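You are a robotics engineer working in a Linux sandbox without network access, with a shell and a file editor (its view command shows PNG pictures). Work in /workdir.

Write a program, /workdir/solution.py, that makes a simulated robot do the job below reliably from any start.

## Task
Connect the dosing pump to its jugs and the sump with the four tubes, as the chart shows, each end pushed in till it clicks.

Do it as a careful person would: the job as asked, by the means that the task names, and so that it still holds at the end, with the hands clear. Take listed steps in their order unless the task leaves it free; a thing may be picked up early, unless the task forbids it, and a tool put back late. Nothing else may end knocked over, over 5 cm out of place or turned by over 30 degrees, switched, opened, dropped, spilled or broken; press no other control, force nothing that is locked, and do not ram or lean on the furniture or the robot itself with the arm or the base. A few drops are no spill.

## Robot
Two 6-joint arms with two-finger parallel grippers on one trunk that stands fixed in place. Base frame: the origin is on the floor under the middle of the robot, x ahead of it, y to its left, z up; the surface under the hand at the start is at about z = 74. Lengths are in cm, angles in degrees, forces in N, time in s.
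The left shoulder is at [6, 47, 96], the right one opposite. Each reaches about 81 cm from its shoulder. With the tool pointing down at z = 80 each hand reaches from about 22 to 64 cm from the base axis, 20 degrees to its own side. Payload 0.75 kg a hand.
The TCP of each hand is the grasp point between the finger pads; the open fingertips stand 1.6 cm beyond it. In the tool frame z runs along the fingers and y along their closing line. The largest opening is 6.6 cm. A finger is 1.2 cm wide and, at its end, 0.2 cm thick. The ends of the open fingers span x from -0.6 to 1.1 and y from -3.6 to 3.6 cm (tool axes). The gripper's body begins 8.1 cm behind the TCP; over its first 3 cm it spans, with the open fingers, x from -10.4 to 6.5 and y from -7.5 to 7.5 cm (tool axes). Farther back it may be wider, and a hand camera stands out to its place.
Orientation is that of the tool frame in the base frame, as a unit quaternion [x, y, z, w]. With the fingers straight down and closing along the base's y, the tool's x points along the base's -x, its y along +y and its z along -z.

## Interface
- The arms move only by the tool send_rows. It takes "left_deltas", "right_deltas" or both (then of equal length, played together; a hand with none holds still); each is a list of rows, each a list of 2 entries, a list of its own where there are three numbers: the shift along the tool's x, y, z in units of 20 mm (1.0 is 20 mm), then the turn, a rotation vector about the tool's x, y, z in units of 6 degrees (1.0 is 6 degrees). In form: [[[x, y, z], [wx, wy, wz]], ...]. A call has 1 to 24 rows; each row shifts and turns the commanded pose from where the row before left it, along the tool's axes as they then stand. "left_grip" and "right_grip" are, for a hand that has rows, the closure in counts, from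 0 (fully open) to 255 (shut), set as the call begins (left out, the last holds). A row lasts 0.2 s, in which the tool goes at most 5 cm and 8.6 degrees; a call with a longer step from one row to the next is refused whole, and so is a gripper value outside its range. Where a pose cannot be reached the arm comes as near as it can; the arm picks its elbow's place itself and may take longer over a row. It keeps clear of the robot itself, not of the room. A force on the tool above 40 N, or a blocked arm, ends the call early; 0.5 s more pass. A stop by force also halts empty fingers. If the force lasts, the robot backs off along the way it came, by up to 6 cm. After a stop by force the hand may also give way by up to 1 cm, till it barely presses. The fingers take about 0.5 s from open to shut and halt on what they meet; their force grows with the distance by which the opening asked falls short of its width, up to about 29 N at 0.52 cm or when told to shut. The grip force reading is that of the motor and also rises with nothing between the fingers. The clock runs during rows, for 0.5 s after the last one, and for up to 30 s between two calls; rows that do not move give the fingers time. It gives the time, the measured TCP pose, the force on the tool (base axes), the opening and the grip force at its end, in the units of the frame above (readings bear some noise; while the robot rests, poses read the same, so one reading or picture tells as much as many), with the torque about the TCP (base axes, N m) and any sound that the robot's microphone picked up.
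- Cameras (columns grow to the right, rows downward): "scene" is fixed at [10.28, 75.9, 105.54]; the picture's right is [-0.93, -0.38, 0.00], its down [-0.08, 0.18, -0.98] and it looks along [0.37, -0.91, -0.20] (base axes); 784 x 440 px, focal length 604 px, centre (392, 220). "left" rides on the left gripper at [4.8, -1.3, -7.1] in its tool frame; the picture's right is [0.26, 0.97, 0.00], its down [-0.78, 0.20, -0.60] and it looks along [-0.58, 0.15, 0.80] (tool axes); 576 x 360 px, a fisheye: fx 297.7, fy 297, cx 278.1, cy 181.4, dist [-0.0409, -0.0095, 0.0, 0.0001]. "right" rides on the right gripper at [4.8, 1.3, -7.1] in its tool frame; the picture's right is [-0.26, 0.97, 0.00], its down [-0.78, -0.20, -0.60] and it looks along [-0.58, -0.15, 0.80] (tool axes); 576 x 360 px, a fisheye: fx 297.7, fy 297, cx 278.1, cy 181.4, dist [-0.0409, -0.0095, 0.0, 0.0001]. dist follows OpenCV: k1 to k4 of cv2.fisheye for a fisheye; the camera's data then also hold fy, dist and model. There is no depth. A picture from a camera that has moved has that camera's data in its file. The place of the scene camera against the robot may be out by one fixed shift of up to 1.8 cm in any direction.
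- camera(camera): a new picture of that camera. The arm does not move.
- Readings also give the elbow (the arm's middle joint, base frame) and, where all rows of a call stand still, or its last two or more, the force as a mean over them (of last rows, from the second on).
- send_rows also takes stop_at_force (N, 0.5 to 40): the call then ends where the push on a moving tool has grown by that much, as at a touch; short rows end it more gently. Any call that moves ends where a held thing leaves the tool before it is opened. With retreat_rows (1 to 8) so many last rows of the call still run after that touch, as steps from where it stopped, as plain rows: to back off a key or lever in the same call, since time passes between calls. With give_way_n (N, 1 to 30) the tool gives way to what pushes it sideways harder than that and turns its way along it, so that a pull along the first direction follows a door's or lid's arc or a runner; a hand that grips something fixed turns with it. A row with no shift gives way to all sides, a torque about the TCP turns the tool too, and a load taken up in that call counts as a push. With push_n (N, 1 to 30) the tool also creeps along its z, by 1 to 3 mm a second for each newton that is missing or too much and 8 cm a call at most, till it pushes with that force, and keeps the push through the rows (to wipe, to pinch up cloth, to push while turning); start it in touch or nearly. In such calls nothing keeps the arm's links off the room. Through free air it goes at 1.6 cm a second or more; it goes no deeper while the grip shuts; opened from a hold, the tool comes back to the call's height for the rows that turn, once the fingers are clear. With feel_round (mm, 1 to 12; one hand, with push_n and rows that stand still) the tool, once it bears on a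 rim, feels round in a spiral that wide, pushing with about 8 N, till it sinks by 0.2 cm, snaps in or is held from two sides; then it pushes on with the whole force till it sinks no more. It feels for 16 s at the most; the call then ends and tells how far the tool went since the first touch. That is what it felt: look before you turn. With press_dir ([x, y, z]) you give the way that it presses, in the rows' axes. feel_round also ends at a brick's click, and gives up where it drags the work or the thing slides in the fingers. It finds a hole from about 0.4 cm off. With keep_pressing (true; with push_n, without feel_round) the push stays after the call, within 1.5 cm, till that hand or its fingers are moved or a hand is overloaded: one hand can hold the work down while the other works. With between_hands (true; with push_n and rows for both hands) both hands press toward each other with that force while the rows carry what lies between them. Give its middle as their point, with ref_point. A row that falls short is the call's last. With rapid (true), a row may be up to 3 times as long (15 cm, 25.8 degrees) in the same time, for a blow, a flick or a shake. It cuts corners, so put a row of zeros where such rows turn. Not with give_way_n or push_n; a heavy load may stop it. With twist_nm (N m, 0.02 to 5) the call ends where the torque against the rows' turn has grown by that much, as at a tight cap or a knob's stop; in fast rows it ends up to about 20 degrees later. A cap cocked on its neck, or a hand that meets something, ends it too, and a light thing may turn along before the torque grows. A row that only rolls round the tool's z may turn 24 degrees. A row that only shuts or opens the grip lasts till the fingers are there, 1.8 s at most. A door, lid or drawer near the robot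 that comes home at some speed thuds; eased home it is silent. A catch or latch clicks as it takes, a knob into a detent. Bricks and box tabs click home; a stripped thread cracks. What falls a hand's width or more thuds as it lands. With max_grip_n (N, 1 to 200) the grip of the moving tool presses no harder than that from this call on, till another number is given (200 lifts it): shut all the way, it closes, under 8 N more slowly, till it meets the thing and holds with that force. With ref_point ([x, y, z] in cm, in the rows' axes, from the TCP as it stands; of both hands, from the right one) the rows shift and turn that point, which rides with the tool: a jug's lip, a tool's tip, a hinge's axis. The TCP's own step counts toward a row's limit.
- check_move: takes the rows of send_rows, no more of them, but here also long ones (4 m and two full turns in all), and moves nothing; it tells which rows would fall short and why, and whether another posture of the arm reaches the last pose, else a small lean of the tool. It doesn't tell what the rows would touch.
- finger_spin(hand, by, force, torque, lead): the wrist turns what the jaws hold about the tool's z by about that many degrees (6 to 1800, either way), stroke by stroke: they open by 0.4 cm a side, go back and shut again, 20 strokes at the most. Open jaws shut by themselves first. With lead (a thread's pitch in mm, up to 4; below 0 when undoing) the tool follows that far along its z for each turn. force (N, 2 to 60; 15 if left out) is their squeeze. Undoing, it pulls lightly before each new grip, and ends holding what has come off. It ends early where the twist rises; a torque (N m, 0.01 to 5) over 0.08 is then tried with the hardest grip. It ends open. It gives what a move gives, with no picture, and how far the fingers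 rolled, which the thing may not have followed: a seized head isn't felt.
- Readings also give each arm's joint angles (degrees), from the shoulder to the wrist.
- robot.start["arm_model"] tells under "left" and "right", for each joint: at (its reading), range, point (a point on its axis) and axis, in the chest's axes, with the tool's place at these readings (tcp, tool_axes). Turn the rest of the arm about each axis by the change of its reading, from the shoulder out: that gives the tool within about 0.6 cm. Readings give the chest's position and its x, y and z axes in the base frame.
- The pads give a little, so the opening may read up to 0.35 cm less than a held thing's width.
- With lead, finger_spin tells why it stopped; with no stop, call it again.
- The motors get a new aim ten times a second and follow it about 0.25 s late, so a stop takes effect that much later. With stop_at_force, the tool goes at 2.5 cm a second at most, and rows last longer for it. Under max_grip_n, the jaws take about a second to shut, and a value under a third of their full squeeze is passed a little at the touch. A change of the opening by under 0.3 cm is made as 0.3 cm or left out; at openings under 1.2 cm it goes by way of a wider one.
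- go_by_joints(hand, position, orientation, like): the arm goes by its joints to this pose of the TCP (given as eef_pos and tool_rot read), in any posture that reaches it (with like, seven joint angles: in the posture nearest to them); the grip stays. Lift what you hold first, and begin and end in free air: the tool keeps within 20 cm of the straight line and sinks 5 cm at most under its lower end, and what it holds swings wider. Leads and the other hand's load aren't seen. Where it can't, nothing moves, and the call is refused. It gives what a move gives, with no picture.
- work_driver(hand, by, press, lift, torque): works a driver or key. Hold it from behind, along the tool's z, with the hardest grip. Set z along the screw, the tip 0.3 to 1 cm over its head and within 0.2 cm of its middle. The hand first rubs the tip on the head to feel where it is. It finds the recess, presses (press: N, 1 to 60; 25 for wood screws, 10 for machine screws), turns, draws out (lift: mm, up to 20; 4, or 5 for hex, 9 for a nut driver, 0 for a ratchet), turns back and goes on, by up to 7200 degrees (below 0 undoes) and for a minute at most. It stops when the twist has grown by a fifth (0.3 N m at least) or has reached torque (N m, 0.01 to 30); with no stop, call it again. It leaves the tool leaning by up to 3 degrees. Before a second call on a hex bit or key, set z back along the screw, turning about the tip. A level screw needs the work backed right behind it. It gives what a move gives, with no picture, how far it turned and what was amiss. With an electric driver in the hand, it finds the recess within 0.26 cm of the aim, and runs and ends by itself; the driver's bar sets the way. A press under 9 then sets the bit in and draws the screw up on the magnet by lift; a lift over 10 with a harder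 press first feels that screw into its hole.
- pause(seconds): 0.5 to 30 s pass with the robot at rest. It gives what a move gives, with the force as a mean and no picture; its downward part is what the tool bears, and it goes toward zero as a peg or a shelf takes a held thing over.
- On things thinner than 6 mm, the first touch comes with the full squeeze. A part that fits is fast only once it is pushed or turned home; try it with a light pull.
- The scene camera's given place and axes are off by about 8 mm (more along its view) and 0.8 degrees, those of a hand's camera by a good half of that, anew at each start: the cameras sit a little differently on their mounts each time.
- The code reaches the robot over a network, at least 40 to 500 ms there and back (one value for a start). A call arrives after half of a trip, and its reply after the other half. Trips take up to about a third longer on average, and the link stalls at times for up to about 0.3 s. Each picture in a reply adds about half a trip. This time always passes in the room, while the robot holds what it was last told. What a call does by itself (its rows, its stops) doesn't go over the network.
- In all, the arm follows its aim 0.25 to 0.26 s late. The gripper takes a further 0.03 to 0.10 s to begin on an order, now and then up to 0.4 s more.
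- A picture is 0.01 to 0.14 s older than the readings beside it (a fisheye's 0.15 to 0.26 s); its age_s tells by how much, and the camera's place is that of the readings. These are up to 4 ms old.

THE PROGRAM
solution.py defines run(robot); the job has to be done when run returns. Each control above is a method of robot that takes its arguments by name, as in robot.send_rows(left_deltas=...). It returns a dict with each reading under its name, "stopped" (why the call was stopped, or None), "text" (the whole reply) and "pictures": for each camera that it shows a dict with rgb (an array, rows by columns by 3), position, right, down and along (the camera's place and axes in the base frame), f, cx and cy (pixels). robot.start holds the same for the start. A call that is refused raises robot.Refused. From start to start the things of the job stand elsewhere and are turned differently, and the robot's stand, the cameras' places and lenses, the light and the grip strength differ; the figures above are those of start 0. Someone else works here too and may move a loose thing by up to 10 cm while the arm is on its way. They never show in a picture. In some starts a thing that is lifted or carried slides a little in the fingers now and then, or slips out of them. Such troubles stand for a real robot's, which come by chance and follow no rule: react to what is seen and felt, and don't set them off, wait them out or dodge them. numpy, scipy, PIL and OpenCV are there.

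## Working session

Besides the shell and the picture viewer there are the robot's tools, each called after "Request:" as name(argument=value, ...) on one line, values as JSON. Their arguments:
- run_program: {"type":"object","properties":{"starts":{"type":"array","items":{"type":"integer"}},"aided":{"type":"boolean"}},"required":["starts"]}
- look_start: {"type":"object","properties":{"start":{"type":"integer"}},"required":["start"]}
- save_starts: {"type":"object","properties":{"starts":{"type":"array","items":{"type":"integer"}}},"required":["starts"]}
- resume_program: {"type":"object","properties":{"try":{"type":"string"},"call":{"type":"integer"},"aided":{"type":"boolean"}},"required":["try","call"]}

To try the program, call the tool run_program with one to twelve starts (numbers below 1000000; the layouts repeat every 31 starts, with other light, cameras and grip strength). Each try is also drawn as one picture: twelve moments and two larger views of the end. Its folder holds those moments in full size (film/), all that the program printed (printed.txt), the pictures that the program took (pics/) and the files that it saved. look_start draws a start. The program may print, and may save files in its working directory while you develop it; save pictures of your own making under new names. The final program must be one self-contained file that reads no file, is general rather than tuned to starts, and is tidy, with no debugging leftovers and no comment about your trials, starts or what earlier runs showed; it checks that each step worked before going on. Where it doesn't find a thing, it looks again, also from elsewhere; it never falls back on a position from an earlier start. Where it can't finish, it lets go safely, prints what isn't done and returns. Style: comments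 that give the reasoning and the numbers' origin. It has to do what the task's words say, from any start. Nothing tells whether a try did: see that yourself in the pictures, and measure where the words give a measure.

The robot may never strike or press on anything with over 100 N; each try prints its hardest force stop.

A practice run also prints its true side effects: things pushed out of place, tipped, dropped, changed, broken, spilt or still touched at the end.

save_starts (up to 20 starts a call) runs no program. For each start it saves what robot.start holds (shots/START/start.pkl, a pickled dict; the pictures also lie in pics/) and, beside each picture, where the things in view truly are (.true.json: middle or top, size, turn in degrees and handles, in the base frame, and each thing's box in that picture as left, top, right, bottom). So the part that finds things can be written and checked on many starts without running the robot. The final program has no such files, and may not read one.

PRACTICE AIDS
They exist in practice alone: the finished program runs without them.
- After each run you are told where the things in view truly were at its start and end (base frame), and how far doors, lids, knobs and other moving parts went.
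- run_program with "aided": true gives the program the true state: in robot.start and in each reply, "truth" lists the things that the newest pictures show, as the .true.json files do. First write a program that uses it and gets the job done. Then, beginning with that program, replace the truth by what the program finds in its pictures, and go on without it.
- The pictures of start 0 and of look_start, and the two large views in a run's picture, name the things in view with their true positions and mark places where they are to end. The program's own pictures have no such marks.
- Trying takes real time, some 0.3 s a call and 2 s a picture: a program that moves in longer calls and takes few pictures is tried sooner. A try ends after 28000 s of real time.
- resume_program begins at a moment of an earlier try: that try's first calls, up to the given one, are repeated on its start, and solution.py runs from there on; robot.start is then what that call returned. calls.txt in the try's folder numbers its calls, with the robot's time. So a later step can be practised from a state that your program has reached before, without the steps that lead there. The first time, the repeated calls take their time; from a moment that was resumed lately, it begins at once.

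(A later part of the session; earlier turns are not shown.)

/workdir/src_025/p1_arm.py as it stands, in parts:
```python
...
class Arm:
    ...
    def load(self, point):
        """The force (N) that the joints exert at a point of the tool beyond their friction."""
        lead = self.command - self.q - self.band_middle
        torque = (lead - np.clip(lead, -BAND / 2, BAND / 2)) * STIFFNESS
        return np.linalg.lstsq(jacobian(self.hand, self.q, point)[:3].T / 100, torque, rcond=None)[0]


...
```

```bash
cd /workdir; sed -n 272,330p src/p5_job.py; cat src/p4_room.py
```

```text
        if not options:
            raise Trouble("there is no room to lay the plug down")
        _, laid, grasp = min(options, key=lambda option: option[0])
        note("lay down", laid.centre, laid.axis, grasp)  # DEBUG
        axes = pick_axes(laid, *grasp)
        self.go(arm, arm.joints_for(laid.centre + UP * 3, axes, held.centre), held.centre, step=2)
        arm.move(laid.centre + UP * 0.5, axes, held.centre, step=1)
        self.let_go(arm)
        return laid.centre

    # ---- putting a plug into a port ----

    def rest_place(self, first, second, curl):
        """Where a tube's free end should come to lie once the other is in the first port: in
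        the open, where some arm can take it and bring it to the second port."""
        options = []
        for angle in range(-20, 41, 10):
            centre = first.centre + heading(180 + first.side * angle) * REST_DISTANCE
            centre[2] = TABLE + rest_height(REST_DIP)
            axis = heading(180 + first.side * angle + curl * REST_TURN) * np.cos(REST_DIP) - UP * np.sin(REST_DIP)
            ways = self.ways_to_connect(Plug(first.colour, centre, axis), second, Lead(first.centre), [USUAL_LEAN])
            # The table ends at about x = 21, and the plug first touches down 6 cm farther out.
            crowding = ((max(0, 10 - self.room.distance(centre[None] + UP, table=False, loose=False)) / 3) ** 2
                        + (max(0, 5 - self.room.tube_distance(centre[None])) / 5) ** 2
                        + (max(0, 31 - centre[0]) / 2) ** 2)
            options.append((min(ways[0][0] if ways else 3, 3) + crowding + ((angle - 10) / 20) ** 2, tuple(centre)))
        return np.array(min(options)[1])

    def ways_to_connect(self, plug, port, lead, leans):
        """Ways to take a plug to a port as (cost, arm, (lean, roll, opening)), best first."""
        ways = []
        for arm in self.arms:
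            for lean in leans:
                picks = pick_options(self.room, arm, plug, [lean])
                puts = picks and insert_options(self.room, arm, ideal_hold(plug.colour, lean), port)
                if puts:
                    cost, grasp = min((cost + lead.rank(puts, port, grasp[1])[0][0], grasp) for cost, *grasp in picks)
                    ways.append((cost + ((lean - USUAL_LEAN) / 12) ** 2, arm, grasp))
        return sorted(ways, key=lambda way: way[0])

    def lay_out_mate(self, arm, hold, port, azimuth, rest):
        """Lifts the whole tube by the held plug and sets its free end down at its place of rest.
        A tube arches to the side that its plug's tail last leaned to, and the arch then follows
        any turn of the upright plug. So the hand does all its turning first, high up in the
        open, and comes down with the tail leaning toward that place."""
        away = unit((rest - port.centre) * [1, 1, 0])
        over = np.r_[(port.centre + away * HANG_OUT)[:2], HANG_HEIGHT]
        clear = np.array([31.0, arm.side * max(arm.side * over[1], 10), HANG_HEIGHT])
        hinge = np.cross(unit((clear - SHOULDER[arm.hand]) * [1, 1, 0]), UP)
        # Each stage lists its orientations by preference; the first within reach is taken.
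        tilts = [turn(hinge * tilt) for tilt in (0, 0.2, 0.4, 0.6)]
        stages = [(clear, [tilt @ rot_z(np.radians(tail)) @ FINGERS_DOWN for tilt in tilts], 1)
                  for tail in (bearing(-arm.pose()[1] @ hold.plug.axis), azimuth)]
        leaning = [turn(np.cross(UP, away) * lean) @ upright_axes(hold.plug, azimuth) for lean in (0.9, 0.7, 0.5, 0.3)]
        stages += [(clear, leaning, 3), (over, leaning, 6), (port.centre + away * 5 + UP * 8, leaning, 1)]
        self.rise(arm, 12)
        for place, orientations, pause in stages:
            for axes in orientations:
                goal = arm.joints_for(place, axes, GRIP_POINT)
from p3_map import *  # PART
from dbg import note  # DEBUG

# ---------------------------------------------------------------------------------------
# The things on the table, and how near the hand comes to them
# ---------------------------------------------------------------------------------------


class Port:
    def __init__(self, thing, label, colour, offset):
        self.thing, self.colour, self.offset = thing, colour, np.array([*offset, 0.0])
        self.name = f"{thing.name} {label}".strip()
        # The jugs stand to the pump's left, the sump to its right.
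        self.side = {"jug": 1, "pump": 0, "sump": -1}[thing.kind]
        self.taken = self.clicked = False

    @property
    def centre(self):
        return self.thing.position + rot_z(self.thing.yaw) @ self.offset


class Thing:
    """A jug, the pump or the sump. Its frame is level with its ports, x pointing to its back;
    boxes are (x from, x to, y from, y to, top) in that frame."""

    def __init__(self, name, kind, top, boxes, ports):
        self.name, self.kind, self.top, self.boxes = name, kind, top, boxes
        self.ports = [Port(self, *port) for port in ports]
        self.position, self.yaw = None, 0.0

    def locate(self, marks):
        """Lays the pattern of the free ports over the rings found. True if it is there."""
        free = [port for port in self.ports if not port.taken]
        rings = [m for m in marks if m.kind == self.kind and len(m.sightings) > 1]
        pairs = [(port.offset, m.centre, len(m.sightings)) for port in free for m in rings if m.colour == port.colour]
        best = 0, None
        for offset, centre, _ in pairs:
            yaws = [np.radians(bearing(c - centre) - bearing(o - offset)) for o, c, _ in pairs if o is not offset]
            for yaw in [self.yaw] + [wrap(y) for y in yaws if abs(wrap(y)) < 1]:
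                fits = [p for p in pairs if np.linalg.norm(rot_z(yaw) @ (p[0] - offset) + centre - p[1]) < 0.5]
                score = len(fits) + sum(p[2] for p in fits) / 1000
                if len(fits) >= min(len(free), 3) and score > best[0]:
                    best = score, fits
        if best[1] is None:
            return False
        offsets, centres = (np.array([fit[i] for fit in best[1]]) for i in (0, 1))
        if len(offsets) > 1:
            a, b = offsets - offsets.mean(0), centres - centres.mean(0)
            self.yaw = np.arctan2(np.cross(a, b)[:, 2].sum(), (a * b).sum())
        self.position = centres.mean(0) - rot_z(self.yaw) @ offsets.mean(0)
        if self.kind == "jug":
            self.turn_to_lid([view for m in rings if m.colour == free[0].colour for view, _ in m.sightings])
        return True

    def turn_to_lid(self, views):
        """One ring does not show how a jug is turned, but the sides of its coloured lid do."""
        port, yaws = self.ports[0], np.radians(np.arange(-40, 41, 2))
        centre = port.centre
        inside, outside = (np.array([[x, y * sign, 0] for x in np.arange(-5, 5.1, 0.5) for sign in (1, -1)])
                           - port.offset for y in (3.9, 4.6))
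        contrast = [sum(sign * sample(view.coloured[port.colour], view.project(centre + side @ rot_z(yaw).T)).sum()
                        for view in views for sign, side in ((1, inside), (-1, outside))) for yaw in yaws]
        self.yaw = yaws[np.argmax(np.convolve(contrast, np.ones(3), "same"))]
        self.position = centre - rot_z(self.yaw) @ port.offset


def box_distance(points, box):
    outside = np.column_stack([np.maximum(box[0] - points[:, 0], points[:, 0] - box[1]),
                               np.maximum(box[2] - points[:, 1], points[:, 1] - box[3]), points[:, 2] - box[4]])
    return np.linalg.norm(np.maximum(outside, 0), axis=1) + np.minimum(outside.max(1), 0)


def rod_distance(points, start, end):
    share = np.clip((points - start) @ (end - start) / np.sum((end - start) ** 2), 0, 1)
    return np.linalg.norm(points - start - share[:, None] * (end - start), axis=1)


def hand_outline(side, opening):
    """Points over the hand's surface in the tool frame: the tapered fingers, their rail, the
    fisheye camera, the second camera opposite it, and the round body up to the wrist."""
    points = []
    for z in (1.65, 1.1, 0.5, 0, -0.8, -1.7, -2.7, -3.8, -5, -6.3):
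        low, high, thick = (np.interp(z, (-5, 0, 1.65), sizes)
                            for sizes in ((-3.1, -0.9, -0.1), (2.7, 1.1, 0.6), (2.7, 0.8, 0.2)))
        points += [(x, sign * (opening / 2 + y), z) for x in np.linspace(low, high, 3)
                   for y in (0, thick) for sign in (1, -1)]
    points += [(x, y, z) for x in (-3.5, -0.6, 2.3) for y in np.linspace(-7.5, 7.5, 9) for z in (-7.5, -10.5)]
    points += [(5.2 + x, y - 1.5 * side, z - 8.3) for x in (-1.3, 1.3) for y in (-1.3, 1.3) for z in (-1.3, 1.3)]
    points += [(x, y, z) for x, z in ((-11.4, -11.4), (-10.4, -9.2), (-8, -10), (-6, -11), (-8, -13.7))
               for y in (-2.1, 0, 2.1)]
    points += [(4 * np.cos(a), 4 * np.sin(a), z) for a in np.arange(8) * np.pi / 4 for z in (-13, -17, -21, -24)]
    return np.array(points)


# The robot's trunk and its platform, as check_move outlines them.
ROBOT_BODY = [(-30, 12, -40, 40, 125), (-30, 16.5, -60, 60, 83.7)]


def body_distance(arm, q, outline):
    """The robot keeps a hand off its own body by the readings, not by where the hand truly is."""
    position, axes = forward(arm.hand, q)
    return min(box_distance(position + outline @ axes.T, box).min() for box in ROBOT_BODY)


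class Room:
    def __init__(self):
        jug = [(-5.5, 5.5, -4.25, 4.25, 0.0), (0.5, 4.8, -2.0, 2.0, 1.3)]
        self.calcium = Thing("calcium jug", "jug", JUG_TOP, jug, [("", "red", (-3.0, 0))])
        self.buffer = Thing("buffer jug", "jug", JUG_TOP, jug, [("", "blue", (-3.0, 0))])
        self.pump = Thing("pump", "pump", PUMP_TOP, [(-5.2, 5.2, -9.5, 9.5, 0.1)],
                          [("A in", "red", (-3.6, 6.9)), ("A out", "red", (-3.6, 2.7)),
                           ("B in", "blue", (-3.6, -2.7)), ("B out", "blue", (-3.6, -6.9))])
        self.sump = Thing("sump", "sump", SUMP_TOP, [(-6.1, 6.1, -10, 10, 0.05)],
                          [("A", "red", (-4.5, 5.2)), ("B", "blue", (-4.5, -1.2))])
        self.things = [self.calcium, self.buffer, self.pump, self.sump]
        self.ports = [port for thing in self.things for port in thing.ports]
        # The chart is added once the pump, which it stands behind, is found.
        self.walls = list(ROBOT_BODY)
        self.plugs = []
        # Grasps (arm, lean, roll) that have failed on the plug now being fitted.
        self.failed = []

    def distance(self, points, skip=None, table=True, loose=True):
        """How far the nearest of these points is from everything but the plug to skip."""
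        found = [box_distance(points, wall) for wall in self.walls]
        if table:
            found.append(points[:, 2] - TABLE)
        for thing in self.things:
            if thing.position is not None:
                local = (points - thing.position) @ rot_z(thing.yaw)
                found += [box_distance(local, box) for box in thing.boxes]
                # A seated plug stands 3.3 cm high, and its tube goes on upward for a while.
                found += [rod_distance(points, port.centre, port.centre + 6 * UP) - BODY_RADIUS
                          for port in thing.ports if port.taken and port is not skip]
        return min(np.min(found), self.plug_distance(points, skip) if loose else np.inf)

    def floor(self, point):
        """The height of the surface under a point: the table, or a thing's top with some to spare."""
        return max([TABLE] + [thing.top + box[4] + 0.1 for thing in self.things if thing.position is not None
                              for box in thing.boxes
                              if box_distance((point - thing.position)[None] * [1, 1, 0] @ rot_z(thing.yaw), box) <= 0])

    def plug_distance(self, points, skip=None):
        return min((rod_distance(points, plug.at(-0.3), plug.at(1.3)).min() - BODY_RADIUS
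                    for plug in self.plugs if plug is not skip), default=np.inf)

    def tube_distance(self, points):
        """A loose tube lies doubled up, running some 17 cm straight back from both its plugs."""
        return min((rod_distance(points, plug.at(-17), plug.at(PIN_TIP)).min() for plug in self.plugs), default=np.inf)

    def clearance(self, arm, q, outline):
        position, axes = arm.pose(ORIGIN, q)
        return min(self.distance(position + outline @ axes.T), body_distance(arm, q, outline))


# The fingers hold a plug by the middle of its body, near their tips, so that they stay off the
# table when taking it and off the port when it is home.
GRIP_POINT = np.array([0.02, 0.0, 1.0])
GRIP_ALONG = 0.45
HELD_WIDTH, SEATED_DEPTH = 1.38, 0.9


def pick_axes(plug, lean, roll):
    downward = unit(-UP + plug.axis * plug.axis[2])
    return grasp_axes(plug.axis, turn(plug.axis * np.radians(roll)) @ downward, lean)


def pick_way(axes):
    """The steepest way up that keeps a plug midway between the fingers, clear of them and in sight."""
    return unit(UP - axes[:, 1] * axes[2, 1])


def above_floor(points, floor, way):
    """The shift along a way up that keeps these points just off the floor."""
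    return way * max(0, floor + 0.08 - points[:, 2].min()) / way[2]


def side_offset(plug, mate):
    """How far the mate lies along the closing line of fingers that take the plug."""
    return (mate.centre - plug.centre) @ pick_axes(plug, 0, 0)[:, 1]


def ideal_hold(colour, lean):
    """The plug in the tool frame, if it is taken exactly as meant."""
    axis = np.array([np.cos(np.radians(lean)), 0, np.sin(np.radians(lean))])
    return Plug(colour, GRIP_POINT - GRIP_ALONG * axis, axis)


def upright_axes(held, azimuth):
    """Tool axes at which the held plug points straight down and the fingers to that azimuth."""
    across, level = unit(UP - held.axis * held.axis[2]), heading(azimuth)
    return (np.column_stack([-UP, level, np.cross(-UP, level)])
            @ np.array([held.axis, across, np.cross(held.axis, across)]))


def shortfall(value, good, least):
    """A cost: 0 from a good value up, 1 at the least that will do, endless below."""
    return np.inf if value < least else max(0, (good - value) / (good - least)) ** 2


def cross_edges(view, plug):
    """The band's two edges and the tail's end, which show even in deep shadow: their pixels,
    their normals, and how far along those the picture has them (NaN where it has not)."""
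    found = []
    for kind in (0, 1, 4):
        image, points, tangents, outward = plug_edges(view, plug)[kind]
        pixels, normals = view.project(points), view.normals(points, tangents, outward)[0]
        offset, steepness = find_edges(image, pixels, normals, 5)
        found.append(np.column_stack([pixels, normals, np.where(steepness > 1.5, offset, np.nan)]))
    found = np.vstack(found)
    return found[:, :2], found[:, 2:4], found[:, 4]


class Hold:
    """How a plug lies in the fingers, in the tool frame, kept up to date from the pictures."""

    def __init__(self, arm, expected, view):
        self.arm, view = arm, view.in_tool_frame()
        self.check_grip()
        # It may slide along the pads and swing between them, but hardly toward either.
        fits = [fit_plug([view], expected, np.array([0, 1.0, 0]), (0.5, 0.4, 0.08, 10, 2), reaches)
                for reaches in ((5, 3, 2, 1.5, 1.5), (16, 12, 8, 5, 3, 2, 1.5, 1.5))]
        self.plug = self.first = plug = fits[1] if fits[1].score > fits[0].score + 0.05 else fits[0]
        self.edges = cross_edges(view, plug)[2]
        note("held", plug.centre, plug.axis, [f.score for f in fits], plug=plug.moved(*arm.pose()))  # DEBUG
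        if plug.score < 0.4:
            raise Trouble("the plug lies askew in the fingers")

    @property
    def tip(self):
        return self.plug.at(PIN_TIP)

    def check_grip(self):
        if abs(self.arm.opening - HELD_WIDTH) > 0.3:
            raise Trouble("the plug is not in the fingers")

    def shifted(self, swing, slide):
        plug = Plug(self.first.colour, self.first.at(slide) - GRIP_POINT, self.first.axis)
        return plug.moved(GRIP_POINT, rot_y(swing))

    def update(self, view):
        """The first fit, against the plain table, is better than any in the shadow over a port.
        So only the edges' shifts since then are used. The hanging tube often swings the plug by
        some 5 degrees, which shifts the band alone; a slide shifts the tail's end as well."""
        self.check_grip()
        view, results = view.in_tool_frame(), []
        for slide in (0, 0.14, -0.14, 0.28, -0.28, 0.42, -0.42):
            pixels, normals, offsets = cross_edges(view, self.shifted(0, slide))
            misses = np.nan_to_num(offsets - self.edges, nan=99)
            rows = np.column_stack([((cross_edges(view, self.shifted(*step))[0] - pixels) * normals).sum(1) * 100
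                                    for step in np.eye(2) / 100 + [0, slide]])
            spread = (0.15, 0.3) if slide or 1.3 < abs(np.median(misses[-4:])) < 9 else (0.08, 0.015)
            change = robust_step(rows, misses, np.ones(len(rows)), np.diag(1 / np.array(spread)), np.zeros(2), 1.0)
            results.append((np.mean(abs(misses - rows @ change) < 1), tuple(change + [0, slide])))
            if results[-1][0] > 0.65:
                break
        share, change = max(results)
        note("hold change", np.degrees(change[0]), change[1], share)  # DEBUG
        if share < 0.4:
            raise Trouble("the plug has slipped in the fingers")
        self.plug = self.shifted(*change)


def pick_options(room, arm, plug, leans):
    """Ways to take a plug as (cost, lean, roll, opening), best first."""
    options, floor = [], room.floor(plug.centre)
    for lean in leans:
        for roll in (0, 10, -10, 17, -17, 24, -24, 35, -35):
            axes, place = pick_axes(plug, lean, roll), plug.at(GRIP_ALONG)
            way = pick_way(axes)
            q, above = (arm.joints_for(place + way * h, axes, GRIP_POINT) for h in (0, 8))
            reach = shortfall(min(joint_margin(q), joint_margin(above)), 15, 2)
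            if reach == np.inf or abs(q - above).max() > 1:
                continue
            for opening in (3.2, 2.4, 2.0):
                outline = hand_outline(arm.side, opening)
                points = place + (outline - GRIP_POINT) @ axes.T
                # Fingertips that would meet the table can take the plug a little higher instead.
                low = 2 * shortfall(points[:, 2].min() - floor, 0.15, -0.33)
                rest = shortfall(points[outline[:, 2] < -4, 2].min() - floor, 1.5, 0.6)
                points = points + above_floor(points, floor, way)
                # Another loose plug may be brushed aside by a fingertip, if there is no better way.
                swept = np.vstack([points + way * h for h in (0, 1, 4, 8)])
                fingers = np.tile(outline[:, 2] > -4, 4)
                finger_gap, gap = (room.distance(swept[part], table=False, loose=False) for part in (fingers, ~fingers))
                gap = min(gap, body_distance(arm, q, outline) - 0.4)
                near = shortfall(finger_gap, 1.0, 0.15) + shortfall(gap, 1.8, 0.7)
                # After a failed grasp, take another one, and one with more room round the hand.
                caution = 1.5 * room.failed.count((arm, lean, roll)) + len(room.failed) * max(0, 3.5 - gap)
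                cost = (reach + low + rest + 2 * near + 6 * shortfall(room.plug_distance(swept, plug), 0.6, -0.4)
                        + (roll / 30) ** 2 + 0.5 * (3.2 - opening) ** 2 + caution)
                if cost < np.inf:
                    options.append((cost, lean, roll, opening))
    return sorted(options)


class Lead:
    """How a plug's tube has to run once the plug is in. With the other end in a port already it
    runs to that anchor. Otherwise it should come down at a place of rest, and it curls to the
    side of the fingers (+1 or -1) on which it lay: a tube keeps its bend."""

    def __init__(self, toward, curl=0):
        self.toward, self.curl = toward, curl
        self.anchor = None if curl else toward

    def rank(self, options, port, roll):
        """Sorts ways to put the plug in, if it was taken with that roll. The tube should not pass
        back over the hand. It should curl 10 to 40 degrees past its place of rest, on the side
        away from the hand: bent the other way, its arch falls over."""
        way, ranked = bearing(self.toward - port.centre), []
        for cost, azimuth in options:
            cost += 2 * max(0, 0.5 - np.cos(np.radians(azimuth - way))) ** 2
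            if self.curl:
                past = 90 + self.curl * np.degrees(wrap(np.radians(azimuth + roll - way)))
                cost += min((max(0, abs(past - 25) - 15) / 20) ** 2, 8)
            ranked.append((cost, azimuth))
        return sorted(ranked)


def insert_options(room, arm, held, port):
    """Ways to put a held plug into a port as (cost, azimuth)."""
    options, tip = [], held.at(PIN_TIP)
    outline = hand_outline(arm.side, 2.6)
    fingers = outline[:, 2] > -3
    for azimuth in range(-130, 131, 10):
        axes = upright_axes(held, azimuth)
        place = port.centre - UP * SEATED_DEPTH
        q, above = (arm.joints_for(place + UP * h, axes, tip) for h in (0, 7))
        reach = shortfall(min(joint_margin(q), joint_margin(above)), 20, 3)
        if reach == np.inf or abs(q - above).max() > 1:
            continue
        points = place + (outline - tip) @ axes.T
        cost = (reach + shortfall(room.distance(points[fingers], skip=port), 0.5, 0.0)
                + 2 * shortfall(room.distance(points[~fingers], skip=port), 2.0, 0.4))
        if cost < np.inf:
            options.append((cost, azimuth))
    return options
```

```bash
cd /workdir; cat > probe_solution.py <<'EOF'
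import numpy as np
def run(robot):
    s=robot.start
    print({k:s[k] for k in s if k.startswith('left_') })
    r=robot.camera(camera='scene')
    for t in r.get('truth',[]):
        print(t['name'],t.get('centre'),t.get('turn'))
    robot.camera(camera='left')
    robot.camera(camera='right')
EOF
cp probe_solution.py solution.py
```

```text
(no output)
```

Request:
resume_program(try="037_start330", call=216, aided=true)

```text
start 330: the program ran to its end; ended at 452 s after 3 calls; force stops 0; side effects: dose a in plug is still touched; picture: runs/038_start330/film.png
truly, at the start (base frame, cm): red dosing tube middle [35.5, 1.0, 75.0]; red tube plug middle [32.6, -10.3, 74.8], turned 1.0 degrees; red tube plug middle [37.3, -10.3, 74.8], turned 0.0 degrees; blue dosing tube middle [38.0, 12.7, 74.3]; blue tube plug middle [32.1, 2.7, 74.8], turned 160.0 degrees; blue tube plug middle [36.4, 1.1, 74.8], turned -16.0 degrees; red dosing tube middle [31.9, -30.0, 74.4]; red tube plug middle [29.8, -18.4, 74.8], turned 1.0 degrees; red tube plug middle [34.4, -18.5, 74.8], turned 177.0 degrees; blue dosing tube middle [40.3, -29.4, 74.4]; blue tube plug middle [39.6, -17.7, 74.8], turned 170.0 degrees; blue tube plug middle [44.2, -18.3, 74.8], turned -5.0 degrees; nano sump middle [55.5, -32.2, 79.3], turned -79.0 degrees; buffer jug middle [54.5, 7.5, 79.9], turned -90.0 degrees; twin dosing pump middle [53.7, -8.8, 78.0], turned -84.0 degrees; calcium jug middle [63.0, 19.0, 79.9], turned -72.0 degrees
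truly, at the end (base frame, cm): red dosing tube middle [55.5, 12.6, 96.2]; red tube plug middle [47.2, 21.8, 95.8], turned 165.0 degrees; blue dosing tube middle [45.8, -2.0, 90.9]; blue tube plug middle [50.4, -11.9, 83.2], turned -139.0 degrees; red dosing tube middle [31.9, -30.0, 74.4]; red tube plug middle [29.8, -18.4, 74.8], turned 1.0 degrees; red tube plug middle [34.4, -18.5, 74.8], turned 177.0 degrees; blue dosing tube middle [40.3, -29.4, 74.4]; blue tube plug middle [39.6, -17.7, 74.8], turned 170.0 degrees; blue tube plug middle [44.2, -18.3, 74.8], turned -5.0 degrees; buffer jug middle [54.5, 7.5, 79.9], turned -90.0 degrees; calcium jug middle [63.0, 19.0, 79.9], turned -72.0 degrees; twin dosing pump middle [53.7, -8.9, 78.0], turned -84.0 degrees; nano sump middle [55.5, -32.2, 79.3], turned -79.0 degrees
{'left_eef_pos': [47.15, 21.28, 97.08], 'left_tool_rot': [0.393, 0.917, -0.004, 0.069], 'left_wrist_force': [0.8, -1.4, -3.6], 'left_moment': [0.01, -0.13, -0.05], 'left_grip_width': 1.29, 'left_finger_force': 29.5, 'left_joint angles': [32.4, 20.9, 0.0, 78.8, -0.9, 72.6, -13.8], 'left_elbow': [19.7, 38.3, 121.9]}
red dosing tube [55.4, 12.6, 96.2] None
red tube plug [60.2, 18.2, 85.8] None
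red tube plug [47.2, 21.8, 95.7] None
blue dosing tube [45.8, -2.0, 90.9] None
blue tube plug [50.4, -11.9, 83.2] None
blue tube plug [51.5, 7.5, 85.8] None
red dosing tube [31.9, -30.0, 74.4] None
red tube plug [29.8, -18.4, 74.8] None
red tube plug [34.4, -18.5, 74.8] None
blue dosing tube [40.3, -29.4, 74.4] None
blue tube plug [39.6, -17.7, 74.8] None
blue tube plug [44.2, -18.3, 74.8] None
buffer jug [54.5, 7.5, 79.9] None
calcium jug [63.0, 19.0, 79.9] None
twin dosing pump [53.7, -8.9, 78.0] None
nano sump [55.5, -32.2, 79.3] None
```

Request:
resume_program(try="037_start330", call=239, aided=true)

```text
start 330: the program ran to its end; ended at 492 s after 3 calls; force stops 0; side effects: dose blue tube jug is still touched; picture: runs/039_start330/film.png
truly, at the start (base frame, cm): red dosing tube middle [35.5, 1.0, 75.0]; red tube plug middle [32.6, -10.3, 74.8], turned 1.0 degrees; red tube plug middle [37.3, -10.3, 74.8], turned 0.0 degrees; blue dosing tube middle [38.0, 12.7, 74.3]; blue tube plug middle [32.1, 2.7, 74.8], turned 160.0 degrees; blue tube plug middle [36.4, 1.1, 74.8], turned -16.0 degrees; red dosing tube middle [31.9, -30.0, 74.4]; red tube plug middle [29.8, -18.4, 74.8], turned 1.0 degrees; red tube plug middle [34.4, -18.5, 74.8], turned 177.0 degrees; blue dosing tube middle [40.3, -29.4, 74.4]; blue tube plug middle [39.6, -17.7, 74.8], turned 170.0 degrees; blue tube plug middle [44.2, -18.3, 74.8], turned -5.0 degrees; nano sump middle [55.5, -32.2, 79.3], turned -79.0 degrees; buffer jug middle [54.5, 7.5, 79.9], turned -90.0 degrees; twin dosing pump middle [53.7, -8.8, 78.0], turned -84.0 degrees; calcium jug middle [63.0, 19.0, 79.9], turned -72.0 degrees
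truly, at the end (base frame, cm): red dosing tube middle [57.3, 5.4, 92.9]; red tube plug middle [60.2, 18.1, 85.8], turned 62.0 degrees; red tube plug middle [49.3, -2.4, 83.1], turned -167.0 degrees; blue dosing tube middle [42.5, -0.6, 89.5]; blue tube plug middle [50.3, -11.9, 83.2], turned -138.0 degrees; blue tube plug middle [48.9, 7.3, 85.8], turned 73.0 degrees; red dosing tube middle [31.9, -30.0, 74.4]; red tube plug middle [29.8, -18.4, 74.8], turned 1.0 degrees; red tube plug middle [34.4, -18.5, 74.8], turned 177.0 degrees; blue dosing tube middle [40.3, -29.4, 74.4]; blue tube plug middle [39.6, -17.7, 74.8], turned 170.0 degrees; blue tube plug middle [44.2, -18.3, 74.8], turned -5.0 degrees; buffer jug middle [52.0, 7.4, 79.9], turned -88.0 degrees; twin dosing pump middle [53.7, -8.9, 78.0], turned -84.0 degrees; calcium jug middle [63.0, 19.0, 79.9], turned -72.0 degrees; nano sump middle [55.5, -32.2, 79.3], turned -79.0 degrees
{'left_eef_pos': [40.78, -1.99, 89.92], 'left_tool_rot': [0.097, 0.893, -0.063, 0.435], 'left_wrist_force': [8.6, -10.7, -3.9], 'left_moment': [-0.02, -0.08, -0.17], 'left_grip_width': 2.58, 'left_finger_force': 0.1, 'left_joint angles': [66.6, 36.8, 0.0, 81.6, -63.6, 44.2, 95.7], 'left_elbow': [15.0, 26.1, 116.5]}
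red dosing tube [57.2, 5.5, 93.0] None
red tube plug [49.3, -2.4, 83.1] None
blue dosing tube [42.5, -0.6, 89.5] None
blue tube plug [50.3, -11.9, 83.1] None
red dosing tube [31.9, -30.0, 74.4] None
red tube plug [29.8, -18.4, 74.8] None
red tube plug [34.4, -18.5, 74.8] None
blue dosing tube [40.3, -29.4, 74.4] None
blue tube plug [39.6, -17.7, 74.8] None
blue tube plug [44.2, -18.3, 74.8] None
buffer jug [52.0, 7.4, 79.9] None
twin dosing pump [53.7, -8.9, 78.0] None
calcium jug [63.0, 19.0, 79.9] None
nano sump [55.5, -32.2, 79.3] None
tubing chart [75.6, -18.4, 87.3] None
```

```bash
cd /workdir; cp v/solution_035.py solution.py; ls runs/038_start330/pics runs/039_start330/pics; python - <<'EOF'
import cv2,glob,numpy as np
rows=[]
for r in ('038','039'):
    g=lambda n: cv2.imread(sorted(glob.glob(f'/workdir/runs/{r}_start330/pics/*_{n}.png'))[-1])
    s=cv2.resize(g('scene'),(1176,660)); l=cv2.resize(g('left'),(528,330)); rr=cv2.resize(g('right'),(528,330))
    rows.append(np.hstack([s,np.vstack([l,rr])]))
cv2.imwrite('/workdir/v/a.png',np.vstack(rows))
EOF
```

```text
runs/038_start330/pics:
258_scene.json
258_scene.png
259_left.json
259_left.png
260_right.json
260_right.png

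runs/039_start330/pics:
283_scene.json
283_scene.png
284_left.json
284_left.png
285_right.json
285_right.png
```

View /workdir/v/a.png

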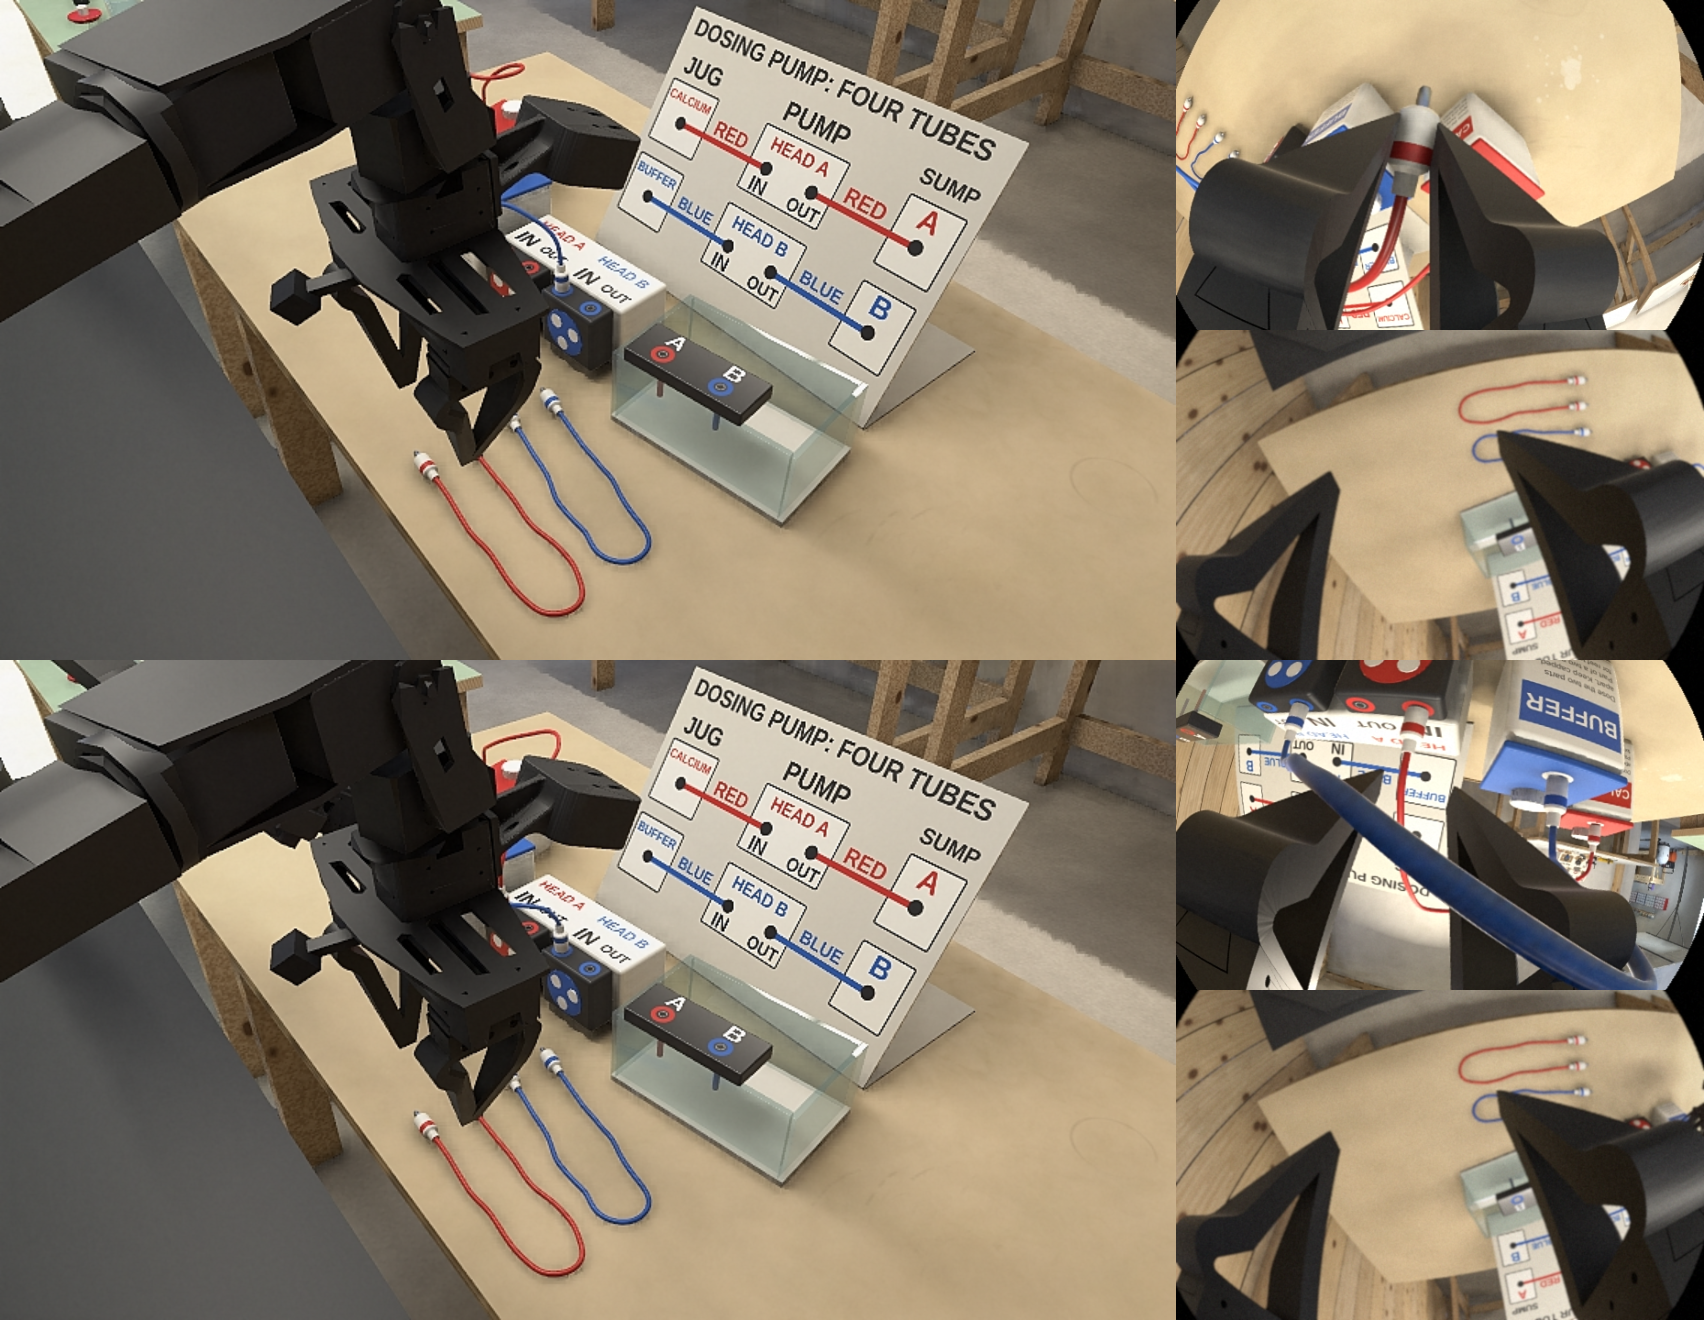

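```bash
cd /workdir; cat > tools/m3.py <<'EOF'
import sys,glob,cv2,numpy as np,json,os
def pump_pics(d):
    P=[]
    for f in sorted(glob.glob(d+'/pics/*.json')):
        if 'scene' in f or 'true' in f: continue
        j=json.load(open(f)); n=int(os.path.basename(f)[:3])
        P.append((n,f[:-5]+'.png',np.array(j['position']),np.array(j['along'])))
    out=[]
    for i in range(2,len(P)):
        a,b,c=P[i-2:i+1]
        if b[0]-a[0] in (2,3) and c[0]-b[0] in (3,4) and c[3][2]>-0.55 and c[2][2]<87.9 and 2.0<a[2][2]-c[2][2]<3.5: out.append((a,b,c))
    return out
if __name__=='__main__':
    k=int(sys.argv[1]);w=int(sys.argv[2]);ims=[];sc=0.5
    for d in sorted(sum([glob.glob('/workdir/runs/'+p+'_*') for p in sys.argv[3].split(',')],[])):
        o=pump_pics(d)
        if len(o)<=k: print(d,len(o));continue
        n,f,p,a=o[k][w]
        im=cv2.resize(cv2.imread(f),(288,180),interpolation=cv2.INTER_AREA)
        cv2.putText(im,d.split('start')[1]+' %d %s az%.0f'%(n,f[-9:-4],np.degrees(np.arctan2(a[1],a[0]))),(3,172),0,0.45,(0,255,255),1)
        ims.append(im)
    cols=6
    while len(ims)%cols: ims.append(ims[0]*0)
    cv2.imwrite('/workdir/v/a.png',np.vstack([np.hstack(ims[i:i+cols]) for i in range(0,len(ims),cols)]))
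EOF
python tools/m3.py 1 0 035,036,037
```

```text
(no output)
```

View /workdir/v/a.png

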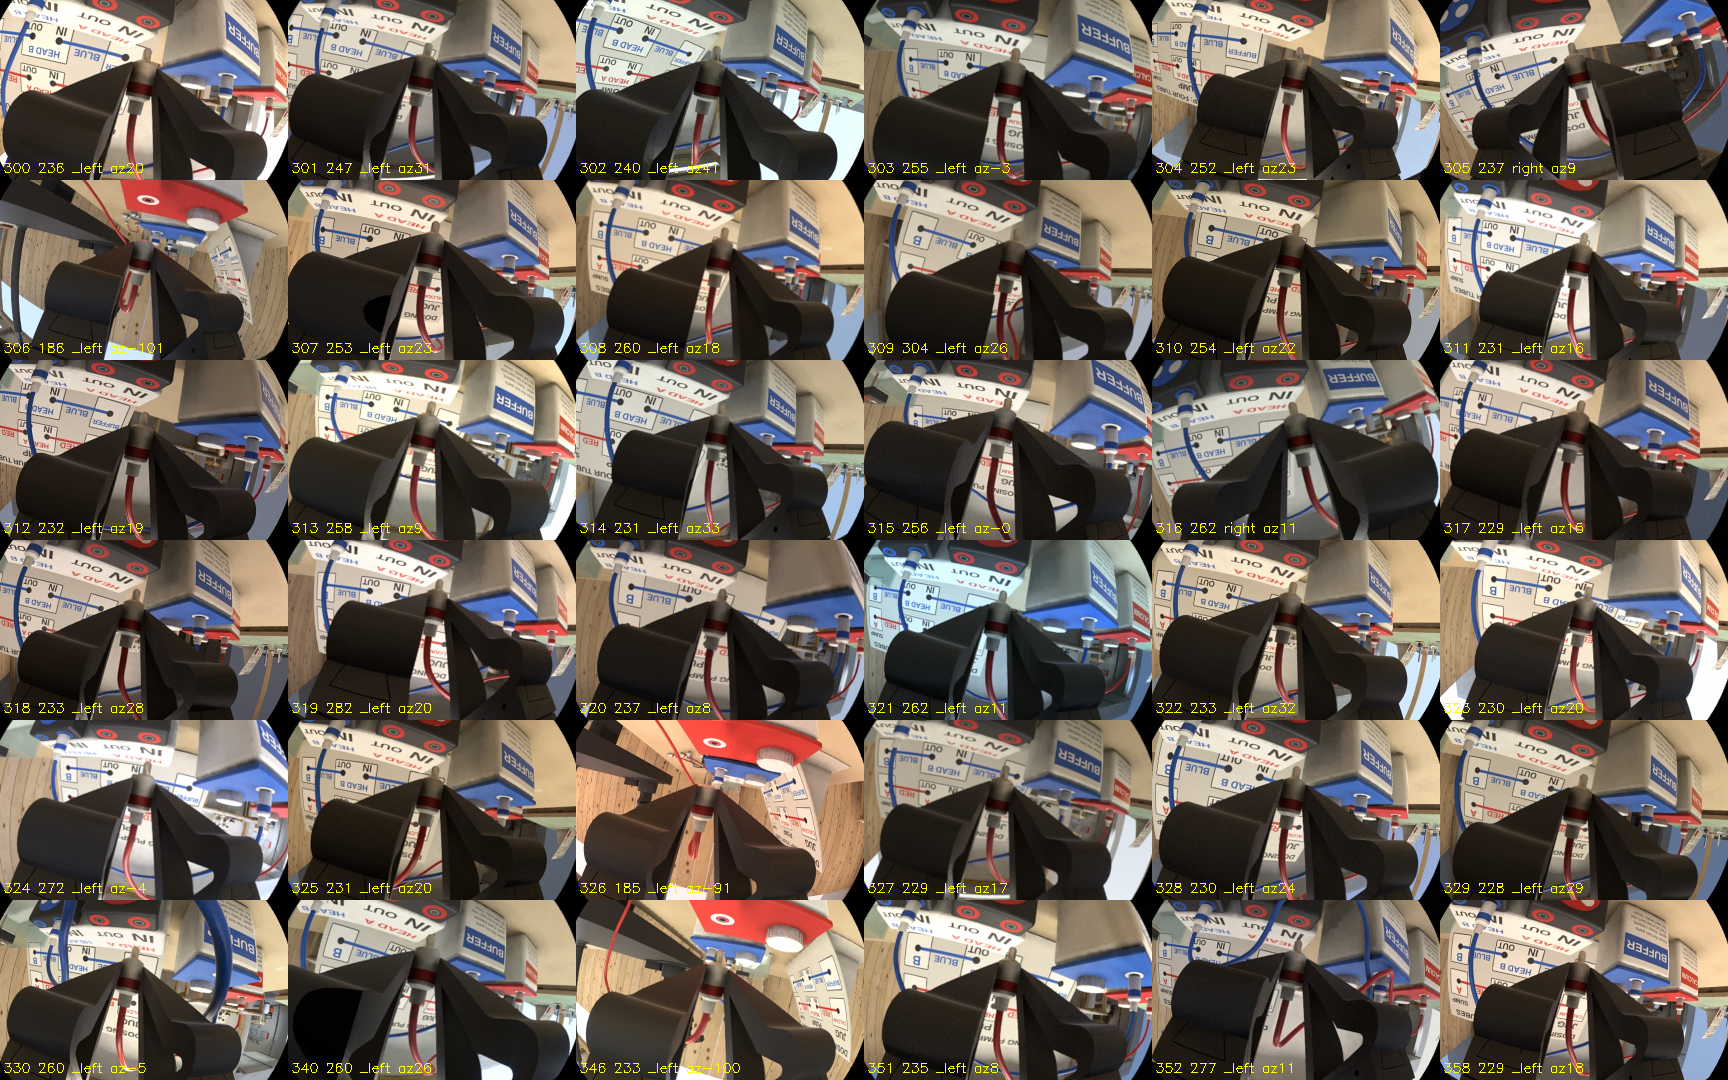

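```bash
cd /workdir; sed -i 's/c\[2\]\[2\]<87.9 and/c[2][2]<87.9 and abs(np.degrees(np.arctan2(c[3][1],c[3][0])))<75 and/' tools/m3.py; python tools/m3.py 2 0 035,036,037; cp v/a.png v/b.png; python tools/m3.py 3 0 035,036,037
```

```text
(no output)
```

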